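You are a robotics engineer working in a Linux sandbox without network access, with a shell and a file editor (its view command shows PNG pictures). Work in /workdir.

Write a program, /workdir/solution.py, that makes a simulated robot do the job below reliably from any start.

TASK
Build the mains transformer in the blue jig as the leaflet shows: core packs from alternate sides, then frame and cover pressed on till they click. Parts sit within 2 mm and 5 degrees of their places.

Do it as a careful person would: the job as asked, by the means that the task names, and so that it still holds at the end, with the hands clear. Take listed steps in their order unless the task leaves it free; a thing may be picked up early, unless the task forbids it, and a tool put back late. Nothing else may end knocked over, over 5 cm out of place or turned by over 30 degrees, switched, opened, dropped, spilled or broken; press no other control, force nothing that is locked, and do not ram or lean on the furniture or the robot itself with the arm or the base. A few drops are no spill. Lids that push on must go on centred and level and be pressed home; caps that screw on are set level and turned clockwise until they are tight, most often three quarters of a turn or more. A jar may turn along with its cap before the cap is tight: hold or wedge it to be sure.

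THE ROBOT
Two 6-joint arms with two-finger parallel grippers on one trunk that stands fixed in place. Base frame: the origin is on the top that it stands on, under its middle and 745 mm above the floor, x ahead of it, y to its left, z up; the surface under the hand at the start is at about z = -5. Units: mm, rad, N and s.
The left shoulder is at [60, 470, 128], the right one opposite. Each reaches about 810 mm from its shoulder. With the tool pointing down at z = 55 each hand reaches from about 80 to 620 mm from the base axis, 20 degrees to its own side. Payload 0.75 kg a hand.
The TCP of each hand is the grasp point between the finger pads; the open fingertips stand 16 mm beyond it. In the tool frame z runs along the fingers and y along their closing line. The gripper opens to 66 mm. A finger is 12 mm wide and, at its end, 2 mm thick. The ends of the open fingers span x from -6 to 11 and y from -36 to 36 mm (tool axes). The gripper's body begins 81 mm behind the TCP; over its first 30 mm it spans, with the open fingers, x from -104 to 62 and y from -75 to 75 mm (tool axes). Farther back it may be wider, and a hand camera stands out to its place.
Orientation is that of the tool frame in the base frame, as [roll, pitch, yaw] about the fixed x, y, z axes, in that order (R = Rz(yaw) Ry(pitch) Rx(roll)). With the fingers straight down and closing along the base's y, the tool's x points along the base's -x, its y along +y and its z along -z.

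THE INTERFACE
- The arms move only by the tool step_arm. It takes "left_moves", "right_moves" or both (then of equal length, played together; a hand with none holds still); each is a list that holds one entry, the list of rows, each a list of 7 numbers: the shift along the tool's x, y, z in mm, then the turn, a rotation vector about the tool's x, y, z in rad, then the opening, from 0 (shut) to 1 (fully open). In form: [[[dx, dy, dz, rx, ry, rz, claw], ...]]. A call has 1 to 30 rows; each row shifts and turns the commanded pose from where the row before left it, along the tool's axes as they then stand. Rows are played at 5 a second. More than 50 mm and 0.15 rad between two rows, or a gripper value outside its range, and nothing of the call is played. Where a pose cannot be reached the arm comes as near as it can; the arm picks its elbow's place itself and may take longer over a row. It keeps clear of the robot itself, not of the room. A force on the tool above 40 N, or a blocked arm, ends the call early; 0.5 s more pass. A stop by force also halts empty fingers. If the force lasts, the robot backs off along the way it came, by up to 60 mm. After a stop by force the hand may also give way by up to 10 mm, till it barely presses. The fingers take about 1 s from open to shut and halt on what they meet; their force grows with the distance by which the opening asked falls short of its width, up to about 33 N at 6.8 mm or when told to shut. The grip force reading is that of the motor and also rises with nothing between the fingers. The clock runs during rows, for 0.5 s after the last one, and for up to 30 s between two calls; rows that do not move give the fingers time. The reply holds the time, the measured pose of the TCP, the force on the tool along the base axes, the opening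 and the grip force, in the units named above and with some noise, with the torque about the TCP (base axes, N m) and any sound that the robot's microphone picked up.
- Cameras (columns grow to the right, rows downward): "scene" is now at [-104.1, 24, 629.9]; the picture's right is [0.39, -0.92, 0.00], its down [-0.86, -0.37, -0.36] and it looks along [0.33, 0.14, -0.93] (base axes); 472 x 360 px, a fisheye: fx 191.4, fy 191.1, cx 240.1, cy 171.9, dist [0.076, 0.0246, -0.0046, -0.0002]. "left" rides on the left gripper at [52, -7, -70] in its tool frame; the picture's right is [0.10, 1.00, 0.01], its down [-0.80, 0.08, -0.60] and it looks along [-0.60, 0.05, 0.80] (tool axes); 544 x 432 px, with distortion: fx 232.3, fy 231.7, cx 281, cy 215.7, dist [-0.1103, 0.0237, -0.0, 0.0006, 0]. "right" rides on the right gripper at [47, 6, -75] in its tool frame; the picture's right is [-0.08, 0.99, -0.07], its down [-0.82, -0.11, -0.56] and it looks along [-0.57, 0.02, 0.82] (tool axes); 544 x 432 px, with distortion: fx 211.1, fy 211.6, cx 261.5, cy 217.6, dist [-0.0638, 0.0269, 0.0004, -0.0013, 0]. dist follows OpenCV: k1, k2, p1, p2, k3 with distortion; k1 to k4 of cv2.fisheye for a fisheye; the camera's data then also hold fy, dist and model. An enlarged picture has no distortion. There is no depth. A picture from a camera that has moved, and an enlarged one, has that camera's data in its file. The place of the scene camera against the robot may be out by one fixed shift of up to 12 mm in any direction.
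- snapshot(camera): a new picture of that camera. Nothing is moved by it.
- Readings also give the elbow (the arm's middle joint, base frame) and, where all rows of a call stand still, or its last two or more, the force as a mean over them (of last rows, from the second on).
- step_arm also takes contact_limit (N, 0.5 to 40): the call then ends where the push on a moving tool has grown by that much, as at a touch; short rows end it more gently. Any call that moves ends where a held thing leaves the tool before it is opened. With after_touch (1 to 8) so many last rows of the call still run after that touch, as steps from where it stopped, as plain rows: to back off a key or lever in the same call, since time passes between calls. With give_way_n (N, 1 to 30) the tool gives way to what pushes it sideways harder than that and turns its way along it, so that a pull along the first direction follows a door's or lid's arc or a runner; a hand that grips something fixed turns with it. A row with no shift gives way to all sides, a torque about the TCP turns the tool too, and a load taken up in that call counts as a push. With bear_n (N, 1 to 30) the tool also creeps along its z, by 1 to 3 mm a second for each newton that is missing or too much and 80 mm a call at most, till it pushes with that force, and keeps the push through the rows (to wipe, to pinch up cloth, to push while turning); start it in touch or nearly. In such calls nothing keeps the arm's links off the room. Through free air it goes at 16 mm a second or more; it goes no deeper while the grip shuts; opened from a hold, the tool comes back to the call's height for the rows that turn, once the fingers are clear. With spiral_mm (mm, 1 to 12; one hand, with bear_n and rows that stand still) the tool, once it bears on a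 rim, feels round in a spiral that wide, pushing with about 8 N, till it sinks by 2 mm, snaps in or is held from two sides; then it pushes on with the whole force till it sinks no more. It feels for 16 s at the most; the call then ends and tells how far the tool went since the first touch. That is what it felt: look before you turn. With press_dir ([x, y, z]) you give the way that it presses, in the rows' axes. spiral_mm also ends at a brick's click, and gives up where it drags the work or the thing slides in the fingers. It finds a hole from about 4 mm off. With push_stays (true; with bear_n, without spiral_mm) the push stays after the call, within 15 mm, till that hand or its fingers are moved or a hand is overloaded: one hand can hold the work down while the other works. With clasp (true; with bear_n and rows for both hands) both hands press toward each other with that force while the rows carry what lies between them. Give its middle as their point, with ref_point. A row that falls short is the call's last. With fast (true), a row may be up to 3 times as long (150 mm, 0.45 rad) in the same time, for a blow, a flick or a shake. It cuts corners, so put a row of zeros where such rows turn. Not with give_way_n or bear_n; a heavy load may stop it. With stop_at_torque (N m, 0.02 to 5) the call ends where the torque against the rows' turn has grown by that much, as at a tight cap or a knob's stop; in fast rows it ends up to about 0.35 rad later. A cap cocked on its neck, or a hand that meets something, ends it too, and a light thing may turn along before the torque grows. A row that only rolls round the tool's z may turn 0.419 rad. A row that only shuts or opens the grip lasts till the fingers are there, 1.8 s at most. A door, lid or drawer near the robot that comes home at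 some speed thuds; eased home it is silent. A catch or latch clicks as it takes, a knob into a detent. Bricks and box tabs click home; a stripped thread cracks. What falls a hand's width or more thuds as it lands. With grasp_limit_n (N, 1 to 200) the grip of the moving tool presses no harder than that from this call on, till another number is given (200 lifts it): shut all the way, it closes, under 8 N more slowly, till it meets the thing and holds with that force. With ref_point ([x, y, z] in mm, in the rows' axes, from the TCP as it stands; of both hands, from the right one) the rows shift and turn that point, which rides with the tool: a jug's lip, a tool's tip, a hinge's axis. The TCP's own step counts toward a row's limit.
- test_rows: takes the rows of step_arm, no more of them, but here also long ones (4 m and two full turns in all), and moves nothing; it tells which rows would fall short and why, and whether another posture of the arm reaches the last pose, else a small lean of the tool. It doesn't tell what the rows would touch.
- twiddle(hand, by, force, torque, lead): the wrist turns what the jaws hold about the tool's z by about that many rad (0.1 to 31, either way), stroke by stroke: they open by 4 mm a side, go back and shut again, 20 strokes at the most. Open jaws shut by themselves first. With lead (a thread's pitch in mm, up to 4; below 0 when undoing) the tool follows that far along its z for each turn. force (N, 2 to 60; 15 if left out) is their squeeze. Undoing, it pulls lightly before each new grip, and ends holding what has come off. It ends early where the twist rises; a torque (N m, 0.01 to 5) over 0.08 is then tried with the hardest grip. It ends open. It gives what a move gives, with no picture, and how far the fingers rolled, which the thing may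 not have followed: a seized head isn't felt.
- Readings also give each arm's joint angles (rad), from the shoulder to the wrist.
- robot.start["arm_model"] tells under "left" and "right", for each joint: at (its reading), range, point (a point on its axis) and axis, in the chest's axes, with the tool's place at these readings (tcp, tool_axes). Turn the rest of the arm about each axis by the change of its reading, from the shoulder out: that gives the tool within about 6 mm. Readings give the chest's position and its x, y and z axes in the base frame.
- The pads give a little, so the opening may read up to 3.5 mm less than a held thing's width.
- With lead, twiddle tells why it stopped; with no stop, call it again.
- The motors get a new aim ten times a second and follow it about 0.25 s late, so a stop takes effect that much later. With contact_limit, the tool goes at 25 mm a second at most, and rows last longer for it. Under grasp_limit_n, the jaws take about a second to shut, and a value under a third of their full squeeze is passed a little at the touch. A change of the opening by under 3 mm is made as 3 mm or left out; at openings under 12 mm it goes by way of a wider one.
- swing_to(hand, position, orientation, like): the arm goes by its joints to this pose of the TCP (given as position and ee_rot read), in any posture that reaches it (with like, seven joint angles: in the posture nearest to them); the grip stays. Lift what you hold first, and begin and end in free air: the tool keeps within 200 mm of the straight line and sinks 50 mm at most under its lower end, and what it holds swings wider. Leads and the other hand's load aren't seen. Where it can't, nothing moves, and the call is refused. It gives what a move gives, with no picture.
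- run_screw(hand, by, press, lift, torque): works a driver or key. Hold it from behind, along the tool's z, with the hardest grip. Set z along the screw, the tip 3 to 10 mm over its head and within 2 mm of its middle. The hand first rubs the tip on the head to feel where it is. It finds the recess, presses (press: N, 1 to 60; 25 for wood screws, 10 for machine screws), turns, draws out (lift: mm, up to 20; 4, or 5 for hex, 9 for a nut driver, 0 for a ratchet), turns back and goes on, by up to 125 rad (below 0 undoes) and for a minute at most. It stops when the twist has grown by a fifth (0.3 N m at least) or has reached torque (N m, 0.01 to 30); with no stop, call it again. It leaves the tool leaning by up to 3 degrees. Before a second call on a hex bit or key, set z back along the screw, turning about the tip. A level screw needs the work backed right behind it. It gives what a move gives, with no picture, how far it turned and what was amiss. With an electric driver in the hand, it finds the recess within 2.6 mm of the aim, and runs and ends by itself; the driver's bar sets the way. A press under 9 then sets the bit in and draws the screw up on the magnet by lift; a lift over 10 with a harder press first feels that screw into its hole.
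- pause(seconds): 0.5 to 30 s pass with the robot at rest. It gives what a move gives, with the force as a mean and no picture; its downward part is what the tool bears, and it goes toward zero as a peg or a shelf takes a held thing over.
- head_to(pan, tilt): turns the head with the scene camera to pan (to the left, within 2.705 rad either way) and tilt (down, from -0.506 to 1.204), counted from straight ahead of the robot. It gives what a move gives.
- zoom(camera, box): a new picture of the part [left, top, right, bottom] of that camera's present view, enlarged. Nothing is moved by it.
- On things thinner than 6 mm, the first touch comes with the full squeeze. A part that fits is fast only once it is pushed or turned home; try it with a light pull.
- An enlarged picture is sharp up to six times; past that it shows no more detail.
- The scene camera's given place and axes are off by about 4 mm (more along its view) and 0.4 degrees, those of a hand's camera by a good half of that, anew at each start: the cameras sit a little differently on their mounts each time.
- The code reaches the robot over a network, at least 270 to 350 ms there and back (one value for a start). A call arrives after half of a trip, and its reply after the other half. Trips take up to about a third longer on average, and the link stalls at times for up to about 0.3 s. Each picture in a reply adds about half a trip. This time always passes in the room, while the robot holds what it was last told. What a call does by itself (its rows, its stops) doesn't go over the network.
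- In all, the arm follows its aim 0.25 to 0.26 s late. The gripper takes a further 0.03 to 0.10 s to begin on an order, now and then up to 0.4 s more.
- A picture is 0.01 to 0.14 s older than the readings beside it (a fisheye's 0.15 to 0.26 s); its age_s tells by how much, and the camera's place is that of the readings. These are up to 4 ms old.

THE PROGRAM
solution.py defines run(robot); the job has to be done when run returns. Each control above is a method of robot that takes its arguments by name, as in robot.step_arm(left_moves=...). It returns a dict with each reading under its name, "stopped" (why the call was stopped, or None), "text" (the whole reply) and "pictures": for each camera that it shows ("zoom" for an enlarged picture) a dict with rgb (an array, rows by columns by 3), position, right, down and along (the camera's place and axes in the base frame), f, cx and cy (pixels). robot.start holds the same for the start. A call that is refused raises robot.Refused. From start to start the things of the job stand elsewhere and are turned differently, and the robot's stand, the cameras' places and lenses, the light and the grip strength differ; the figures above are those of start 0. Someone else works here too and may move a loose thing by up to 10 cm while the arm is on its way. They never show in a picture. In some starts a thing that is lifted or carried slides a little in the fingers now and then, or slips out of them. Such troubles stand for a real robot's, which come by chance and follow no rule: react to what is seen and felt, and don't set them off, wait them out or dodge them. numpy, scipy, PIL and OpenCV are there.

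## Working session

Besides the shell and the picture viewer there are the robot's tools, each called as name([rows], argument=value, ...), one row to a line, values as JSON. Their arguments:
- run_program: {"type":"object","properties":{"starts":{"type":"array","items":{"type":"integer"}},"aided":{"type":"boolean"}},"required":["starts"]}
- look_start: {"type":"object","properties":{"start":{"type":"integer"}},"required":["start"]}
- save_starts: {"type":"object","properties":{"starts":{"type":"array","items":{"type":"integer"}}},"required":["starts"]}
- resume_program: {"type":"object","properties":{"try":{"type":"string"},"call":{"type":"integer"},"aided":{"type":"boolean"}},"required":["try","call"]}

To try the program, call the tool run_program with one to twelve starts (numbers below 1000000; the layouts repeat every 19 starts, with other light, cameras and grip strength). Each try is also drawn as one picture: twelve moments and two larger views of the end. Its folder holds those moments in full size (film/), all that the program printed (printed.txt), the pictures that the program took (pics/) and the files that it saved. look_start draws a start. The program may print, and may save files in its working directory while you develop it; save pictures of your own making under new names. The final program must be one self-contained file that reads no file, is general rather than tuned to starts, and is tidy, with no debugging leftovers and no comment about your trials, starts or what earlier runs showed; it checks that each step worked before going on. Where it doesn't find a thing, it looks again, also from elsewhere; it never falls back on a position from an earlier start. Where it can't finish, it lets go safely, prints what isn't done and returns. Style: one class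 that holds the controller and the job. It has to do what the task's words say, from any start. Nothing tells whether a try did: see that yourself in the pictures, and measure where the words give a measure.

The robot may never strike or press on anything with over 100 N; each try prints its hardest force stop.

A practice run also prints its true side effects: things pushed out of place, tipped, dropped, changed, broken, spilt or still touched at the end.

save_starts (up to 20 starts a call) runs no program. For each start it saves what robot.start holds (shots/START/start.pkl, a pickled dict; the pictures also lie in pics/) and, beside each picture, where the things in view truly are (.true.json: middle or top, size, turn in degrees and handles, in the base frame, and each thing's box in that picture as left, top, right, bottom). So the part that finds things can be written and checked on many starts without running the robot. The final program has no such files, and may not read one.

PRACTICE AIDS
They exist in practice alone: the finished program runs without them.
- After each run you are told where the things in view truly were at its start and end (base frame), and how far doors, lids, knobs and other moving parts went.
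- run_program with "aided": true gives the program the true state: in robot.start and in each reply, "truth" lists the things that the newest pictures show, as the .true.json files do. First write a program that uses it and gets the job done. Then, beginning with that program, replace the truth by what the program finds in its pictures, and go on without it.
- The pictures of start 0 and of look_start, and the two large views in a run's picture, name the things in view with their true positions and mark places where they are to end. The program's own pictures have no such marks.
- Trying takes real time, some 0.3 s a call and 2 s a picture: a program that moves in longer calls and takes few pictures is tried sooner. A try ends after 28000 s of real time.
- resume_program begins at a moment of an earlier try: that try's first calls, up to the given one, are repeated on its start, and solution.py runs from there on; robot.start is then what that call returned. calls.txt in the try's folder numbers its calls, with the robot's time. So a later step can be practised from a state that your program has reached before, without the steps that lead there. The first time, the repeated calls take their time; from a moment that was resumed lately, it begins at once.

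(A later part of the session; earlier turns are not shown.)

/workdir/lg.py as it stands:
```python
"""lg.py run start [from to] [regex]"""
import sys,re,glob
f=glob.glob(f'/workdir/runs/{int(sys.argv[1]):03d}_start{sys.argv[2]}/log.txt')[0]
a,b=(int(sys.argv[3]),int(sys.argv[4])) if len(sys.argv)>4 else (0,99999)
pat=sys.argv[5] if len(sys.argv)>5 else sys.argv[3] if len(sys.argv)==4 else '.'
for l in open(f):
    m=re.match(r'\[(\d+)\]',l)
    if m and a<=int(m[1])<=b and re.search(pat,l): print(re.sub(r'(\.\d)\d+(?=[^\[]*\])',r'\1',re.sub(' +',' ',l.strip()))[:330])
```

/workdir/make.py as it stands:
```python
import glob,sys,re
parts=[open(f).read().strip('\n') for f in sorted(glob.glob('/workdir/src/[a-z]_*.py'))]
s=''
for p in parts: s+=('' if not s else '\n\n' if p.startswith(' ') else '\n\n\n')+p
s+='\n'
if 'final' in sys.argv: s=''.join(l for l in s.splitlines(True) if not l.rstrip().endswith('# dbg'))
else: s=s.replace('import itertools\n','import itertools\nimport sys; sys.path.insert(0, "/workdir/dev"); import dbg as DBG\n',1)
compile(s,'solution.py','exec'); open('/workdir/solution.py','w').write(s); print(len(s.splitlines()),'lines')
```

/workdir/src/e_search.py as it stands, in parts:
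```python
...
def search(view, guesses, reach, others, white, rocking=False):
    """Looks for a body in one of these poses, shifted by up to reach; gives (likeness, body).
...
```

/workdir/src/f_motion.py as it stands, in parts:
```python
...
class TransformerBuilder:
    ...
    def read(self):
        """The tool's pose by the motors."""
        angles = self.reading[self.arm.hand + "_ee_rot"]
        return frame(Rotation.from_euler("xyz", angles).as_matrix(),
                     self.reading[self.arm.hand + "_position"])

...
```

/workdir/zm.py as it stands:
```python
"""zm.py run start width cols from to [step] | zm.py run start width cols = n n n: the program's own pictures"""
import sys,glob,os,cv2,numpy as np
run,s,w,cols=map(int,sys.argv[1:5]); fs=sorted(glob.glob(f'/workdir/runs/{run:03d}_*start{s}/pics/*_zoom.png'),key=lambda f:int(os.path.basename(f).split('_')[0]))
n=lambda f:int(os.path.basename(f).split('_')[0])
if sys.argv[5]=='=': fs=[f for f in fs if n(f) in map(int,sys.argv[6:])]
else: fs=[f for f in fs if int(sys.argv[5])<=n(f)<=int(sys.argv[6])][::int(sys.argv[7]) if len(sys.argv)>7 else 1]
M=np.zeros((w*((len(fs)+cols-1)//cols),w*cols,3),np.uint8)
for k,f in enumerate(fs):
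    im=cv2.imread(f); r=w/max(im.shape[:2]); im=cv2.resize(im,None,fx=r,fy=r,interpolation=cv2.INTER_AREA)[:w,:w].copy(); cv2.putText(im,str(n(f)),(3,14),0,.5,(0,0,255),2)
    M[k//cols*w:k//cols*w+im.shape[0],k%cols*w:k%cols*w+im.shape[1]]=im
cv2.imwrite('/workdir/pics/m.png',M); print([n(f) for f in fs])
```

View /workdir/pics/m.png

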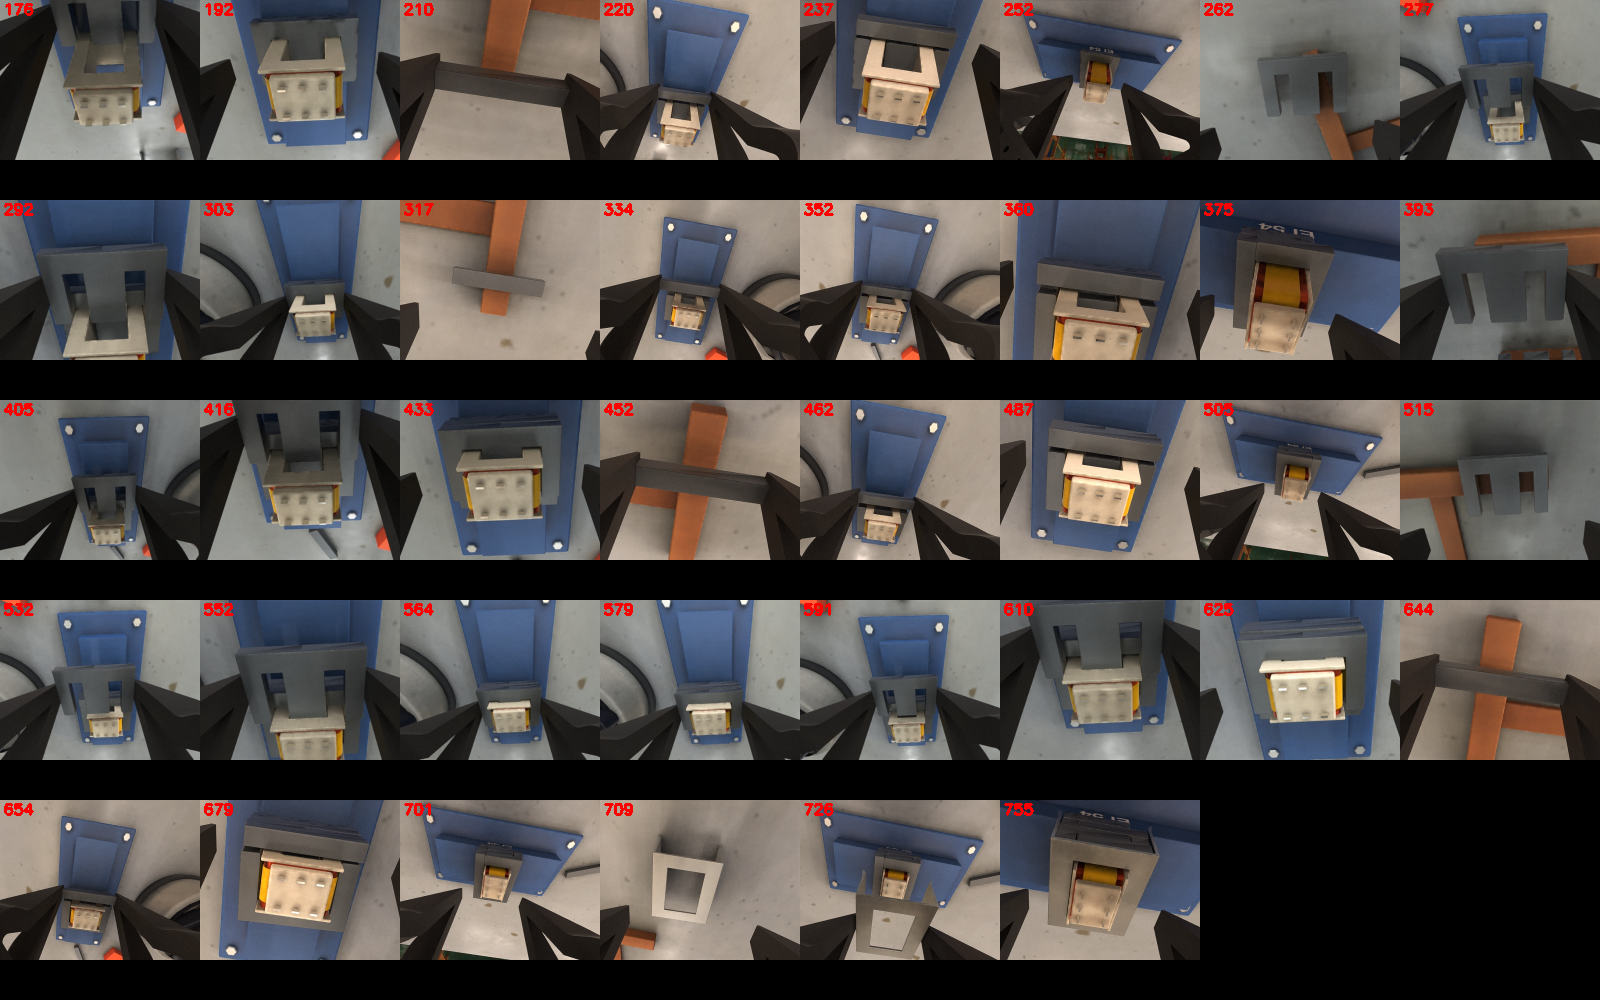

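```bash
cd /workdir && python zm.py 43 111 400 4 = 239 243 252 253 254 255 275 277 280 282 284 294; sed -n 225,285p runs/043_start111/calls.txt | tr '\n' ';'
```

```text
[239, 243, 252, 253, 254, 255, 275, 277, 280, 282, 284, 294]
225 452.7 s step_arm;226 456.1 s step_arm;227 457.3 s step_arm;228 464.0 s step_arm;229 465.4 s pause;230 465.7 s zoom;231 467.2 s step_arm;232 470.5 s step_arm;233 471.9 s pause;234 472.3 s zoom;235 475.2 s step_arm;236 476.9 s step_arm;237 479.2 s step_arm;238 480.5 s pause;239 480.9 s zoom;240 488.0 s step_arm;241 489.3 s pause;242 489.6 s zoom;243 491.3 s pause;244 491.7 s zoom;245 495.2 s step_arm;246 496.5 s pause;247 496.9 s zoom;248 498.4 s pause;249 498.8 s zoom;250 501.6 s step_arm;251 502.0 s zoom;252 504.9 s step_arm;253 507.5 s step_arm;254 510.2 s step_arm;255 512.8 s step_arm;256 515.1 s step_arm;257 516.4 s pause;258 516.8 s zoom;259 518.4 s pause;260 518.7 s zoom;261 519.2 s zoom;262 521.7 s step_arm;263 524.2 s step_arm;264 526.4 s step_arm;265 528.1 s step_arm;266 529.4 s pause;267 529.7 s zoom;268 531.3 s pause;269 531.6 s zoom;270 532.9 s step_arm;271 534.4 s step_arm;272 536.8 s step_arm;273 538.2 s pause;274 538.5 s zoom;275 539.2 s zoom;276 539.8 s zoom;277 547.4 s step_arm;278 550.5 s step_arm;279 551.9 s step_arm;280 556.9 s step_arm;281 558.3 s pause;282 558.6 s zoom;283 560.1 s step_arm;284 563.4 s step_arm;285 564.8 s pause;
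```

View /workdir/pics/m.png

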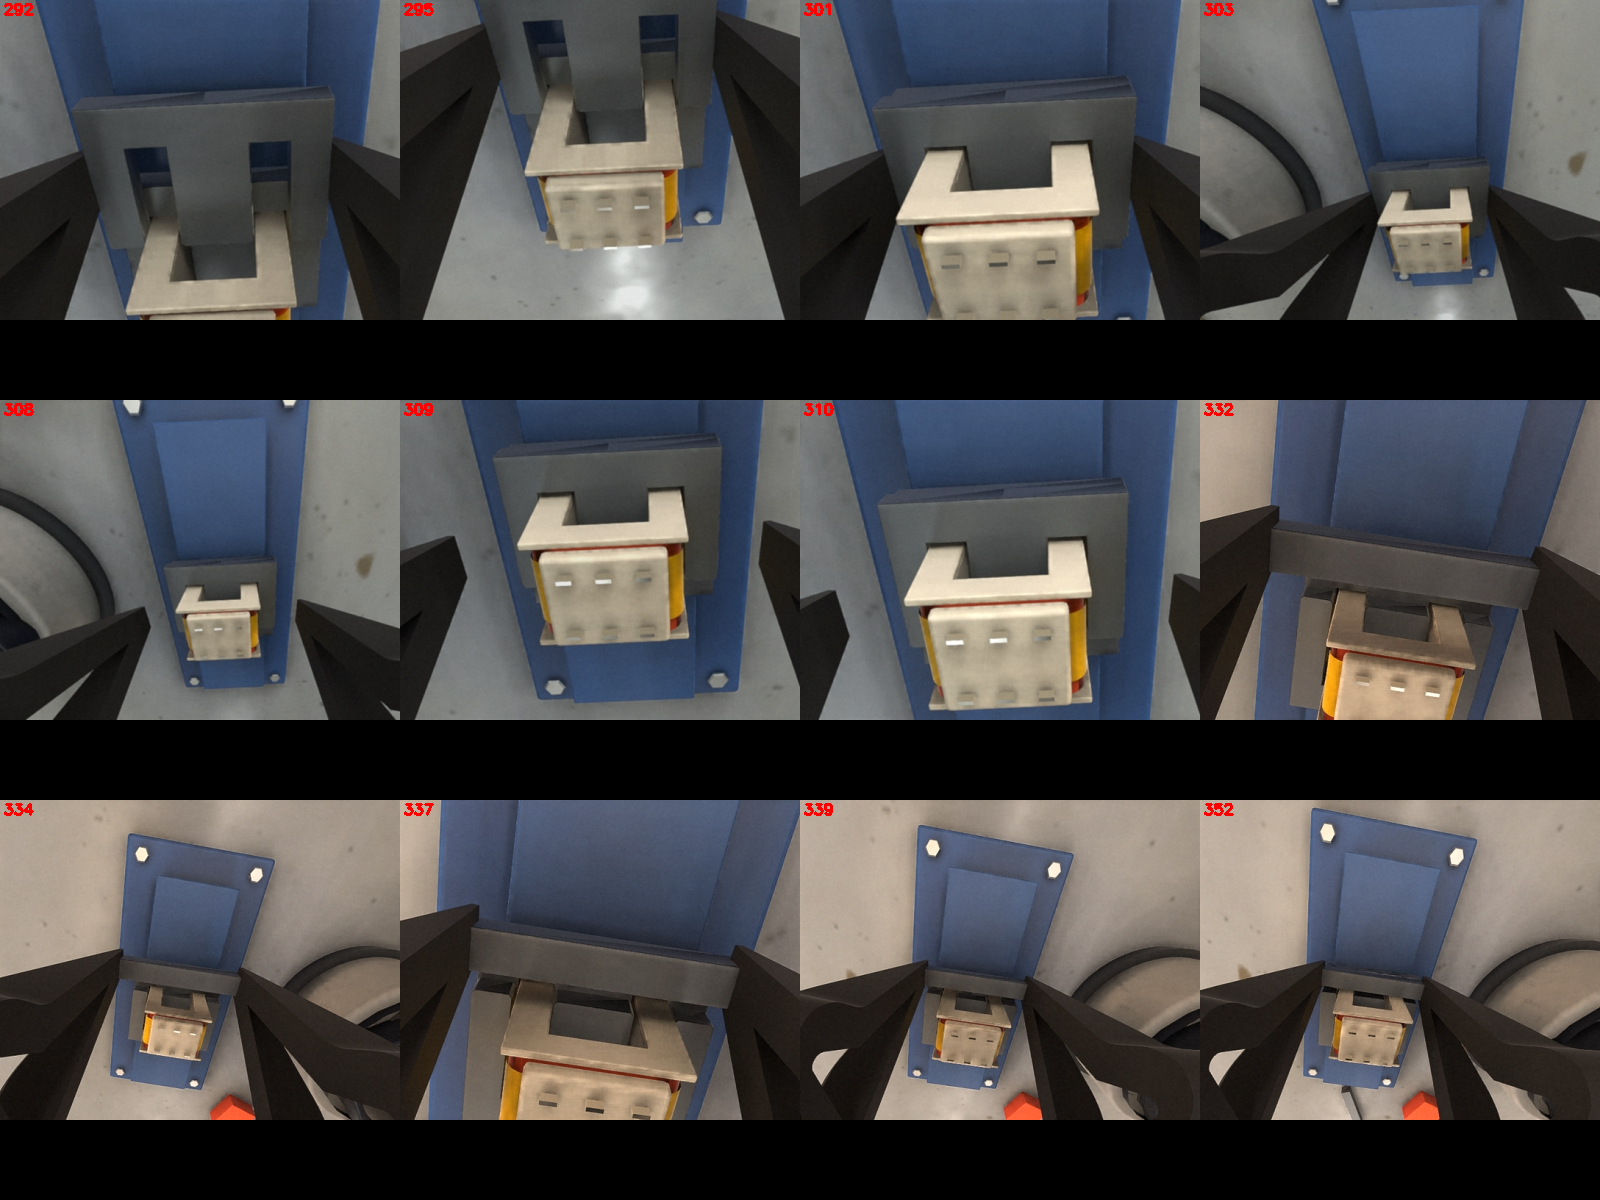

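```bash
cd /workdir && python zm.py 43 111 400 4 = 292 295 301 303 308 309 310 332 334 337 339 352
```

```text
[292, 295, 301, 303, 308, 309, 310, 332, 334, 337, 339, 352]
```

View /workdir/pics/m.png

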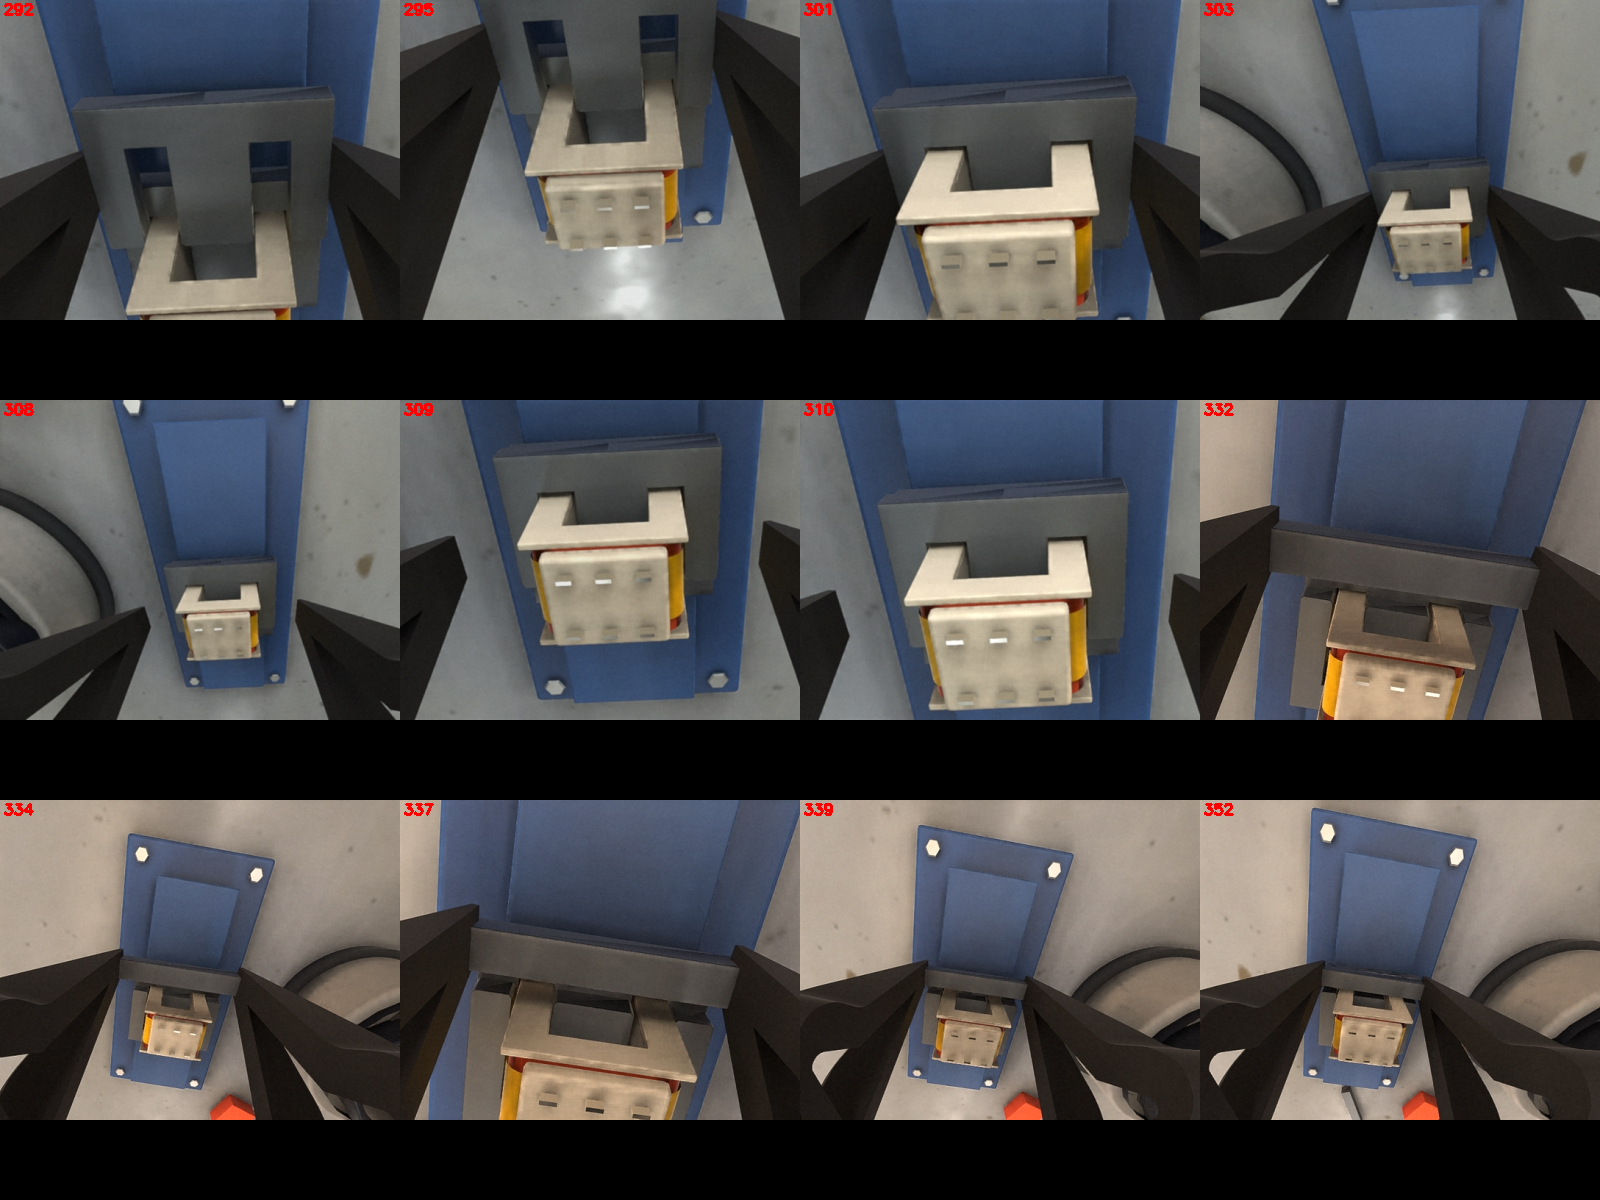

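```bash
cd /workdir && python zm.py 43 102 200 8 290 800 3
```

```text
[292, 301, 315, 326, 333, 358, 367, 384, 391, 408, 411, 427, 436, 444, 458, 467, 478, 491, 504, 513, 519, 532, 545, 556, 563, 574, 589, 598, 621, 628, 656, 664, 670, 684, 694, 704, 730, 737, 777]
```

View /workdir/pics/m.png

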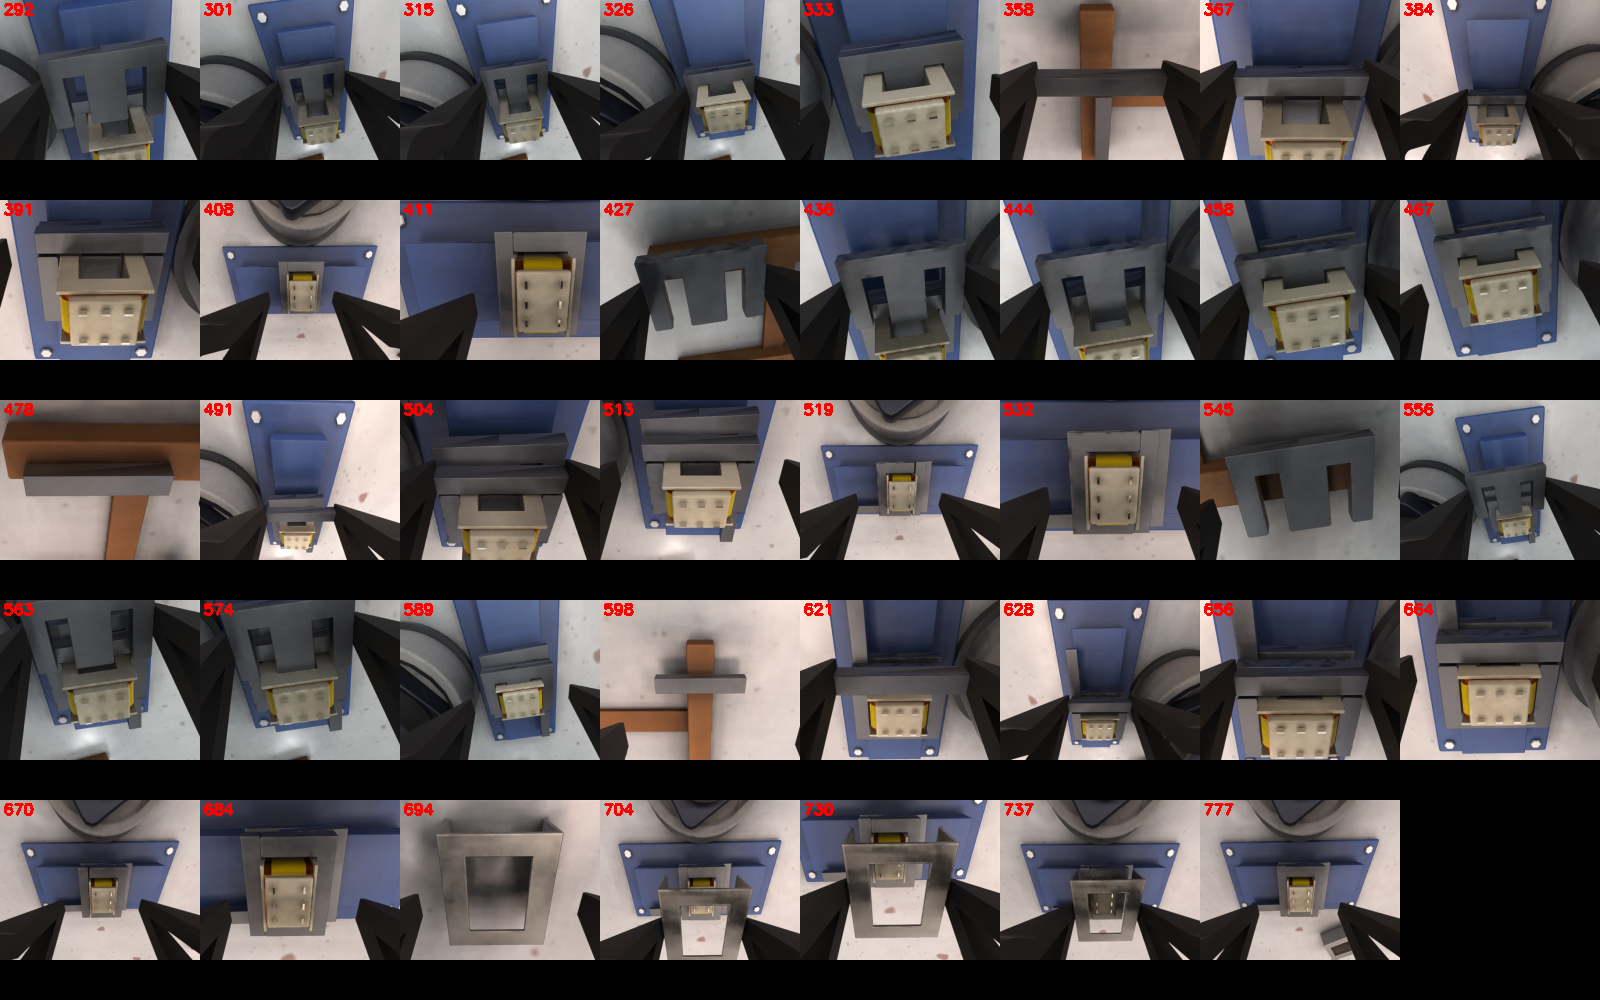

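```bash
cd /workdir && cat > dev/jump.py <<'E'
import glob,re,numpy as np
tot=0;pin=0;lay=0
for f in sorted(glob.glob('/workdir/runs/0[234]*_start*/log.txt')):
    prev=[];n=0;L=open(f).read().splitlines()
    for l in L:
        if ' TRUE ' not in l: continue
        T=[(m[1],np.array(list(map(float,m.group(2,3,4)))),float(m[5])) for m in re.finditer(r'(\S\S) (-?\d+),(-?\d+),(-?\d+) y(-?\d+)',l)]
        c=[t for t in T if t[0]=='ma']
        if not c: continue
        c=c[0]; a=np.radians(c[2]); R=np.array([[np.cos(a),np.sin(a)],[-np.sin(a),np.cos(a)]])
        bad=[]
        for k,p,y in T:
            d=R@(p-c[1])[:2]; z=p[2]-c[1][2]; yy=(y-c[2]+90)%180-90
            if k in('e-','st') and z>-20 and (abs(abs(d[0])-(4.5 if k=='e-' else 18))>3.2 or abs(d[1])>3 or abs(yy)>5): bad.append((k,d.round(1).tolist(),z,yy))
        n+=1
        if bad: print(f.split('/')[3],l.split()[0],'check',n,bad)
    if n>=9: tot+=1; pin+=sum('pinched' in l for l in L)
print(tot,pin)
E
python dev/jump.py | cut -c1-220
```

```text
021_start3 [226] check 4 [('st', [21.4, 1.2], np.float64(-16.0), 1.0)]
021_start5 [228] check 4 [('st', [-22.7, -2.1], np.float64(-16.0), 0.0)]
021_start5 [269] check 5 [('st', [-22.2, -2.9], np.float64(-16.0), 0.0)]
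021_start5 [309] check 6 [('st', [-21.9, -1.5], np.float64(-16.0), 0.0)]
021_start5 [348] check 7 [('st', [-22.7, -2.1], np.float64(-16.0), 0.0)]
021_start5 [389] check 8 [('st', [-22.7, -2.1], np.float64(-16.0), 0.0)]
021_start5 [431] check 9 [('st', [-21.9, -1.5], np.float64(-16.0), 0.0)]
036_start4 [663] check 8 [('e-', [-13.2, -0.1], np.float64(1.0), 0.0), ('st', [29.3, 0.6], np.float64(-12.0), 0.0), ('e-', [8.1, 0.3], np.float64(-12.0), 0.0), ('st', [-5.4, 2.2], np.float64(16.0), 0.0), ('st', [-34.4, -
036_start4 [857] check 9 [('e-', [-13.2, -0.1], np.float64(1.0), 1.0), ('e-', [12.0, 0.9], np.float64(-12.0), 1.0), ('e-', [-1.0, -0.2], np.float64(6.0), 0.0), ('st', [-1.3, 1.8], np.float64(17.0), 0.0), ('e-', [-61.5, -
036_start4 [933] check 10 [('e-', [-12.3, 1.1], np.float64(5.0), 0.0), ('e-', [-1.1, 0.8], np.float64(6.0), 0.0), ('st', [2.7, 2.4], np.float64(17.0), 0.0), ('e-', [-41.8, -4.6], np.float64(-9.0), 5.0), ('st', [-57.4, -2
041_start56 [289] check 4 [('st', [20.8, 0.6], np.float64(-15.0), 11.0)]
042_start69 [564] check 7 [('st', [22.6, 0.5], np.float64(-8.0), -3.0)]
042_start70 [952] check 9 [('e-', [44.5, 2.3], np.float64(-11.0), 2.0), ('st', [-36.0, -2.0], np.float64(-15.0), 3.0), ('e-', [-11.3, -0.4], np.float64(-15.0), 3.0), ('st', [26.9, 0.9], np.float64(-15.0), 2.0), ('e-', [-
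042_start70 [1061] check 10 [('e-', [44.5, 1.5], np.float64(-11.0), 1.0), ('e-', [-11.3, -0.2], np.float64(-15.0), 1.0), ('st', [26.9, 0.5], np.float64(-15.0), 1.0), ('e-', [-7.8, -0.8], np.float64(-7.0), -1.0)]
042_start70 [1216] check 11 [('e-', [44.5, 1.5], np.float64(-11.0), 1.0), ('e-', [-11.3, -0.2], np.float64(-15.0), 1.0), ('st', [26.9, 0.5], np.float64(-15.0), 1.0)]
042_start70 [1276] check 12 [('e-', [45.2, 0.8], np.float64(-11.0), 1.0), ('e-', [-10.6, -0.9], np.float64(-15.0), 1.0), ('st', [27.6, -0.2], np.float64(-15.0), 1.0)]
042_start70 [1336] check 13 [('e-', [45.2, 0.8], np.float64(-11.0), 1.0), ('e-', [-10.6, 0.5], np.float64(-15.0), 1.0), ('st', [27.6, -0.2], np.float64(-15.0), 1.0)]
042_start70 [1398] check 14 [('e-', [45.2, 0.8], np.float64(-11.0), 1.0), ('e-', [-10.6, 0.5], np.float64(-15.0), 1.0), ('st', [27.6, -0.2], np.float64(-15.0), 1.0)]
042_start70 [1459] check 15 [('e-', [45.2, 0.8], np.float64(-11.0), 1.0), ('e-', [-10.6, 0.5], np.float64(-15.0), 1.0), ('st', [27.6, -0.2], np.float64(-15.0), 1.0)]
042_start70 [1519] check 16 [('e-', [45.2, 0.8], np.float64(-11.0), 1.0), ('e-', [-10.6, 0.5], np.float64(-15.0), 1.0), ('st', [27.6, -0.2], np.float64(-15.0), 1.0)]
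042_start70 [1576] check 17 [('e-', [44.6, 0.1], np.float64(-11.0), 1.0), ('e-', [-10.6, 0.5], np.float64(-15.0), 1.0), ('st', [27.6, -0.2], np.float64(-15.0), 1.0)]
042_start70 [1635] check 18 [('e-', [44.6, 0.1], np.float64(-11.0), 1.0), ('e-', [-9.9, -0.2], np.float64(-15.0), 2.0), ('st', [27.6, -0.2], np.float64(-15.0), 1.0)]
58 173
```

```bash
cd /workdir && python zm.py 43 102 400 4 = 408 409 410 411 436 444 446 447 458 460 466 467; awk '$4!="pause" {n++; if (n>=443 && n<=460) print n": "$0}' runs/043_start102/calls.txt | tr '\n' ';'; echo; awk '$4!="pause" {n++; if (n>=337 && n<=353) print n": "$0}' runs/043_start111/calls.txt | tr '\n' ';'
```

```text
[408, 409, 410, 411, 436, 444, 446, 447, 458, 466, 467]
443: 545 1076.6 s step_arm;444: 547 1078.3 s zoom;445: 548 1079.9 s step_arm;446: 549 1083.2 s step_arm;447: 551 1084.8 s zoom;448: 552 1087.7 s step_arm;449: 553 1090.2 s step_arm;450: 554 1092.8 s step_arm;451: 555 1095.5 s step_arm;452: 556 1098.1 s step_arm;453: 557 1100.8 s step_arm;454: 558 1103.5 s step_arm;455: 559 1106.1 s step_arm;456: 560 1108.8 s step_arm;457: 561 1111.4 s step_arm;458: 562 1113.0 s step_arm;459: 563 1115.3 s step_arm;460: 565 1117.0 s zoom;
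337: 422 823.2 s step_arm;338: 423 825.9 s step_arm;339: 424 828.6 s step_arm;340: 425 831.3 s step_arm;341: 426 834.0 s step_arm;342: 427 836.6 s step_arm;343: 428 839.2 s step_arm;344: 429 841.3 s step_arm;345: 430 843.9 s step_arm;346: 431 846.6 s step_arm;347: 432 849.2 s step_arm;348: 433 851.9 s step_arm;349: 434 854.6 s step_arm;350: 436 856.3 s zoom;351: 438 858.2 s zoom;352: 439 859.4 s step_arm;353: 440 860.9 s step_arm;
```

View /workdir/pics/m.png

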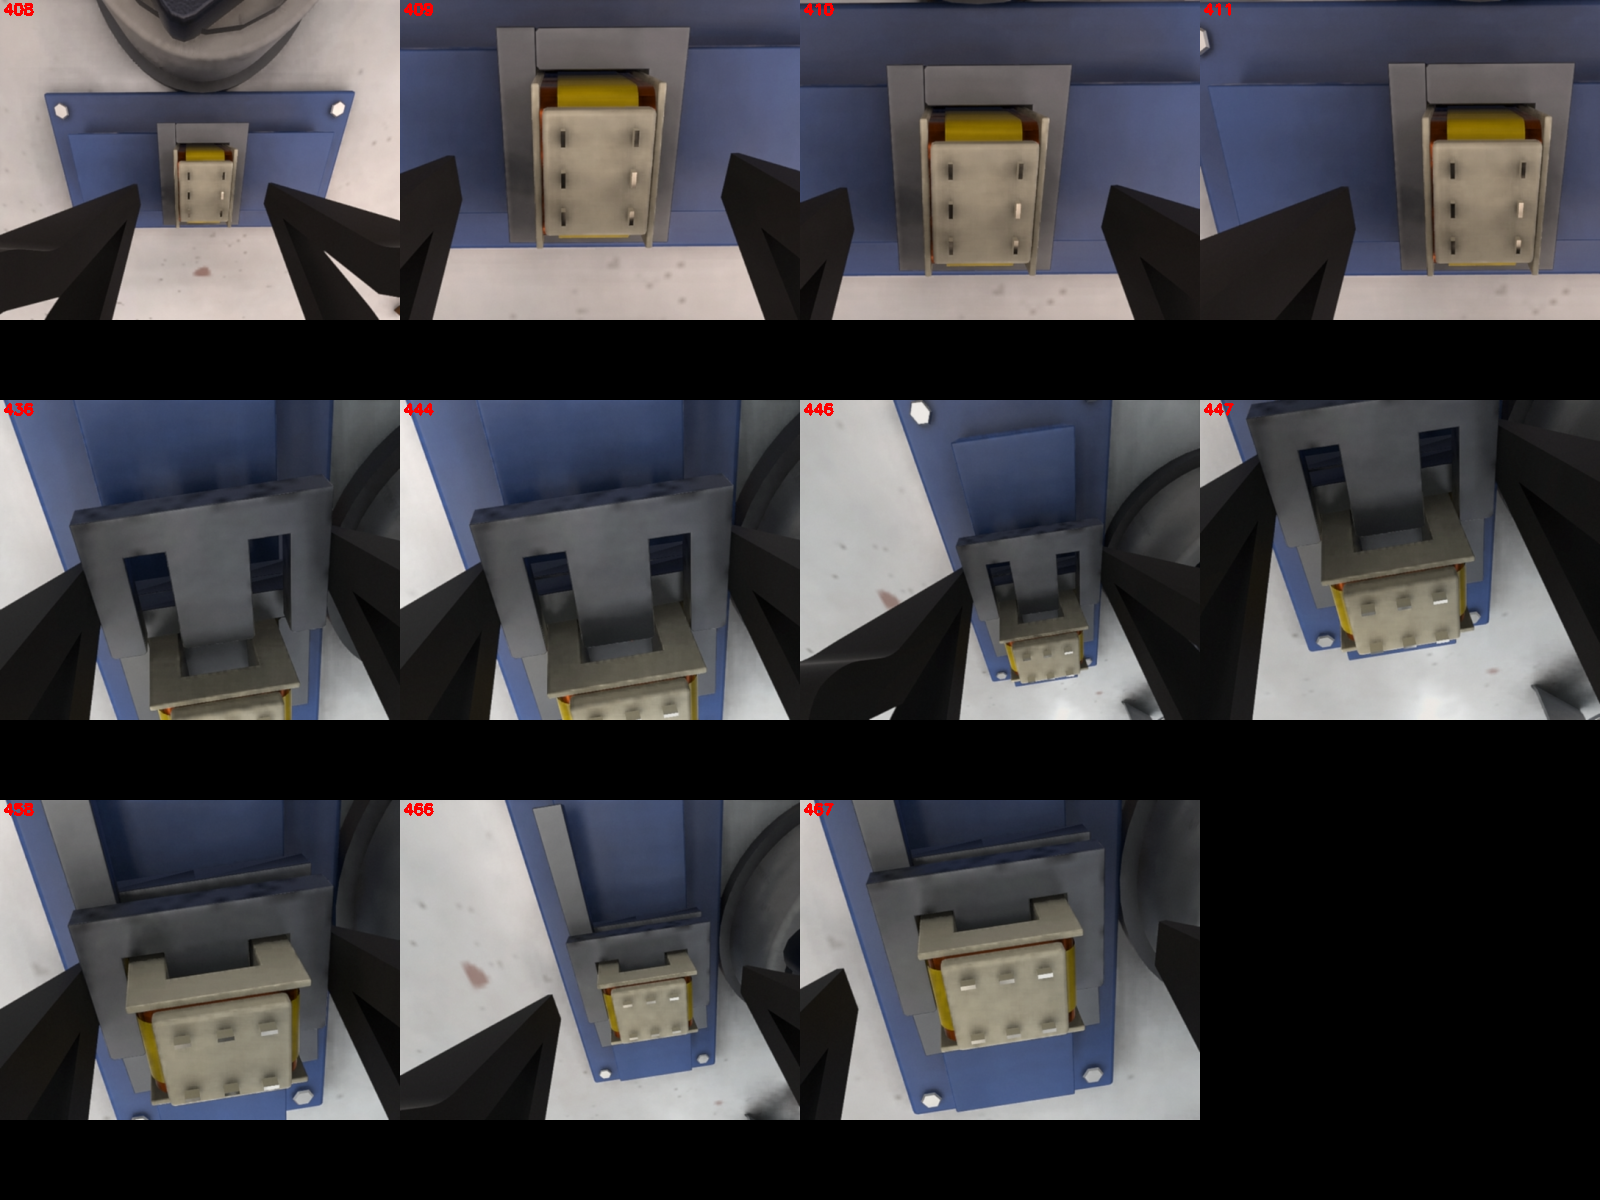

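```bash
cd /workdir && cat > dev/res.py <<'E'
import glob,re,sys,numpy as np
np.set_printoptions(precision=2,suppress=True,linewidth=170)
S={}
for run in sys.argv[1:]:
  for f in sorted(glob.glob(f'/workdir/runs/{int(run):03d}_start*/log.txt')):
    seen={}; pinched=False; last=None; held=None
    for l in open(f):
        if 'CHECKPOINT' in l and 'held' not in l: pinched=False; step=l.split()[2]
        if 'pinched' in l: pinched=True; S.setdefault('pinch width, miss',[]).append(list(map(float,re.findall(r'-?\d+\.\d*',l))))
        if ' seen ' in l and '[' in l[8:]: S.setdefault(f'{step} held at end',[]).append(list(map(float,re.findall(r'-?\d+\.\d*',l))))
        m=re.search(r'RESULT (\d+) (\S+).*\[(.*)\]',l)
        if m and step in 'EI': S.setdefault(f'{step} step: {m[2]} {"after" if pinched else "before"}',[]).append(list(map(float,m[3].split())))
for k,v in sorted(S.items()):
    v=np.array(v); print(f'{k:28s}',len(v),'med',np.median(v,0),'5%',np.percentile(v,5,0)[:3],'95%',np.percentile(v,95,0)[:3])
E
python dev/res.py 33 36 41 42; cat dev/x7.py; cat exp.py; python lg.py 41 56 235 292 | grep -v "^\[[0-9]*\] V" | cut -c1-200
```

```text
E held at end                198 med [-0.01  0.    0.49 -0.01 -0.21  0.02] 5% [-0.64 -0.54  0.14] 95% [0.7  0.6  1.36]
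E step: E before             180 med [-0.2   0.01  0.13 -0.02 -0.12 -0.02] 5% [-1.21 -0.55 -0.26] 95% [0.6  0.5  0.54]
E step: coil before          371 med [ 0.3  -0.2   0.35 -0.19 -0.32  0.04] 5% [-0.78 -0.68 -0.02] 95% [1.06 0.65 0.8 ]
I held at end                220 med [-0.05  0.01  0.26 -0.01 -0.15 -0.02] 5% [-0.66 -0.61 -0.83] 95% [0.64 0.62 1.57]
I step: E after              133 med [ 0.01  0.07 -0.25  0.08  0.25 -0.03] 5% [-0.56 -0.67 -0.84] 95% [0.42 0.79 0.44]
I step: E before             178 med [-0.75 -0.11  0.08 -0.03  0.05  0.01] 5% [-1.96 -0.56 -0.29] 95% [-0.04  0.42  0.44]
I step: I after              130 med [-0.17 -0.21  0.07 -0.05  0.09 -0.03] 5% [-0.56 -1.3  -0.33] 95% [0.46 0.79 0.56]
I step: I before             196 med [-0.41 -0.1  -0.09 -0.01 -0.07  0.03] 5% [-1.47 -0.94 -0.52] 95% [1.61 0.75 0.32]
I step: coil after           133 med [ 0.08 -0.14  0.2  -0.29 -0.14  0.01] 5% [-0.76 -0.91 -0.23] 95% [0.84 0.53 0.89]
I step: coil before          199 med [ 0.39 -0.07  0.34 -0.21 -0.43  0.02] 5% [-0.74 -0.73  0.04] 95% [1.22 0.63 0.77]
coil held at end             50 med [ 0.18 -0.03  0.36 -0.08  0.03 -0.03] 5% [-0.51 -0.74 -0.12] 95% [0.61 0.5  3.55]
pinch width, miss            143 med [44.1   0.09  0.14  0.29] 5% [34.45 -0.6  -0.86] 95% [53.43  3.17  1.78]
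def run(robot):
    """drop test: lets some parts fall in the carry, to try the recovery"""
    seed = int(abs(robot.start['pictures']['scene']['rgb'][:40].sum())) if robot.start['time'] < 1 else 0
    robot = DBG.wrap(robot, globals())
    rng = np.random.default_rng(seed)
    todo = {0, 9, 10, int(rng.choice([1, 3, 5, 7])), int(rng.choice([2, 4, 6, 8]))} if seed else set()
    class Dropper(TransformerBuilder):
        def travel(self, goal):
            if not (self.held and self.checked in todo):
                return super().travel(goal)
            todo.remove(self.checked)
            goal = self.joints_for(goal)
            rows, _ = self.rows([q + self.arm.bias - droop(q) for q in self.along(self.route(goal) or [self.joints()] * 2, 20) + [goal] * 4])
            cut = int(rng.integers(0, len(rows) - 3)) if rng.random() < 0.75 else len(rows) - 4
            for r in rows[cut:]: r[6] = min(1, (self.opening() + 4) / 66)
            DBG.say('DROP', self.held.shape.name, cut, len(rows))
            self.send(rows[:cut + 4] + [[0.0] * 7] * 2)
            self.reset_command(); self.arm.adrift = True
            raise RuntimeError('dropped on purpose')
    Dropper(robot).build()
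"""exp.py file : solution.py = sources + experiment"""
import sys,subprocess
subprocess.run(['python','/workdir/make.py'])
open('/workdir/solution.py','a').write('\n\n'+open(sys.argv[1]).read())
[238] RESULT 0 coil [ 0. 0.4 0.2 -0.2 0.1 0.0]
[239] RESULT 1 E pack [-0.0 -0.5 -0.3 -0.2 0.3 0.2 ]
[240] RESULT 2 I pack [ 0.0 -0.0 0.6 -0.0 -0.2 0.2]
[240] TRUE ma 118,-80,45 y52 t0 | e- 116,-84,30 y52 t0 | st 129,-67,30 y-128 t0
[240] CHECKPOINT E pack robot time 480.600 real 470.414
[240] plan 0.061 right [-160.6 -256.3 10.0] [-1. 0. -0.] 90 None
[248] settle 0 [ 0.4 0.7 -1.6 0.0 -0.1 -0.1 ] None
[249] settle 0 [-0.7 -0.1 -0.0 -0.0 -0.0 0.1] None
[250] closed 51.200 52.067 27.900 [-1.4 0.2 1.0]
[253] CHECKPOINT held robot time 507.100 real 490.045
[260] settle 0 [ 0.4 0.2 -0.1 -0.1 -0.2 -0.1] None
[265] settle 1 [ 0.4 -0.1 -0.3 -0.0 -0.2 0.1] None
[266] RESULT 0 coil [ 0.0 0.0 0.3 -0.1 0.3 0.0]
[269] settle 3 [-0.0 -0.3 -0.6 0.3 -0.0 -0. ] (0, 0, -0.1)
[270] settle 0 [-0.0 -0.5 -0.0 0.0 0.1 -0.0] (0, 0, -0.3)
[275] RESULT 0 coil [-0.2 0.1 0.2 -0.2 0.3 0.4 ]
[275] thread True 3.170 [-0.3 -0.1 -0.2 0.0 -0.0 -0. ]
[275] slide 0.000 [-22.1 0.2 0.2 0.0 -0.0 -0.0] [2.0, 7.4, -2.3]
[276] slide 0.000 [-13.8 0.1 0.4 0.0 -0.1 -0. ] [1.5, 6.7, -3.3]
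[277] slide 0.000 [-6.6 0.1 0.5 0.1 0.0 -0.1] [2.2, 8.0, -2.0]
[278] slide 0.000 [-0.1 -0.1 0.2 -0.0 0.0 0.0] [1.5, 6.7, -2.4]
[278] settle 0 [ 0.0 -0.2 -0.2 -0.1 -0.0 -0.0] (0, 0, -0.3)
[282] seen [-0.1 -0.3 0.4 -0.2 -0.1 0.0]
[288] RESULT 0 coil [-0.3 0.3 0.6 -0.2 0.3 0.6]
[289] RESULT 3 E pack [-0.2 -0.3 0.3 0.3 -0.2 -0.3]
[289] TRUE ma 118,-81,45 y53 t0 | e- 114,-85,30 y55 t0 | st 130,-64,30 y-116 t0 | e- 120,-77,38 y-128 t0
[289] CHECKPOINT I pack robot time 566.400 real 562.234
[289] plan 0.002 right [226.1 29.1 11.4 ] [-1. 0. -0.] 45 None
```

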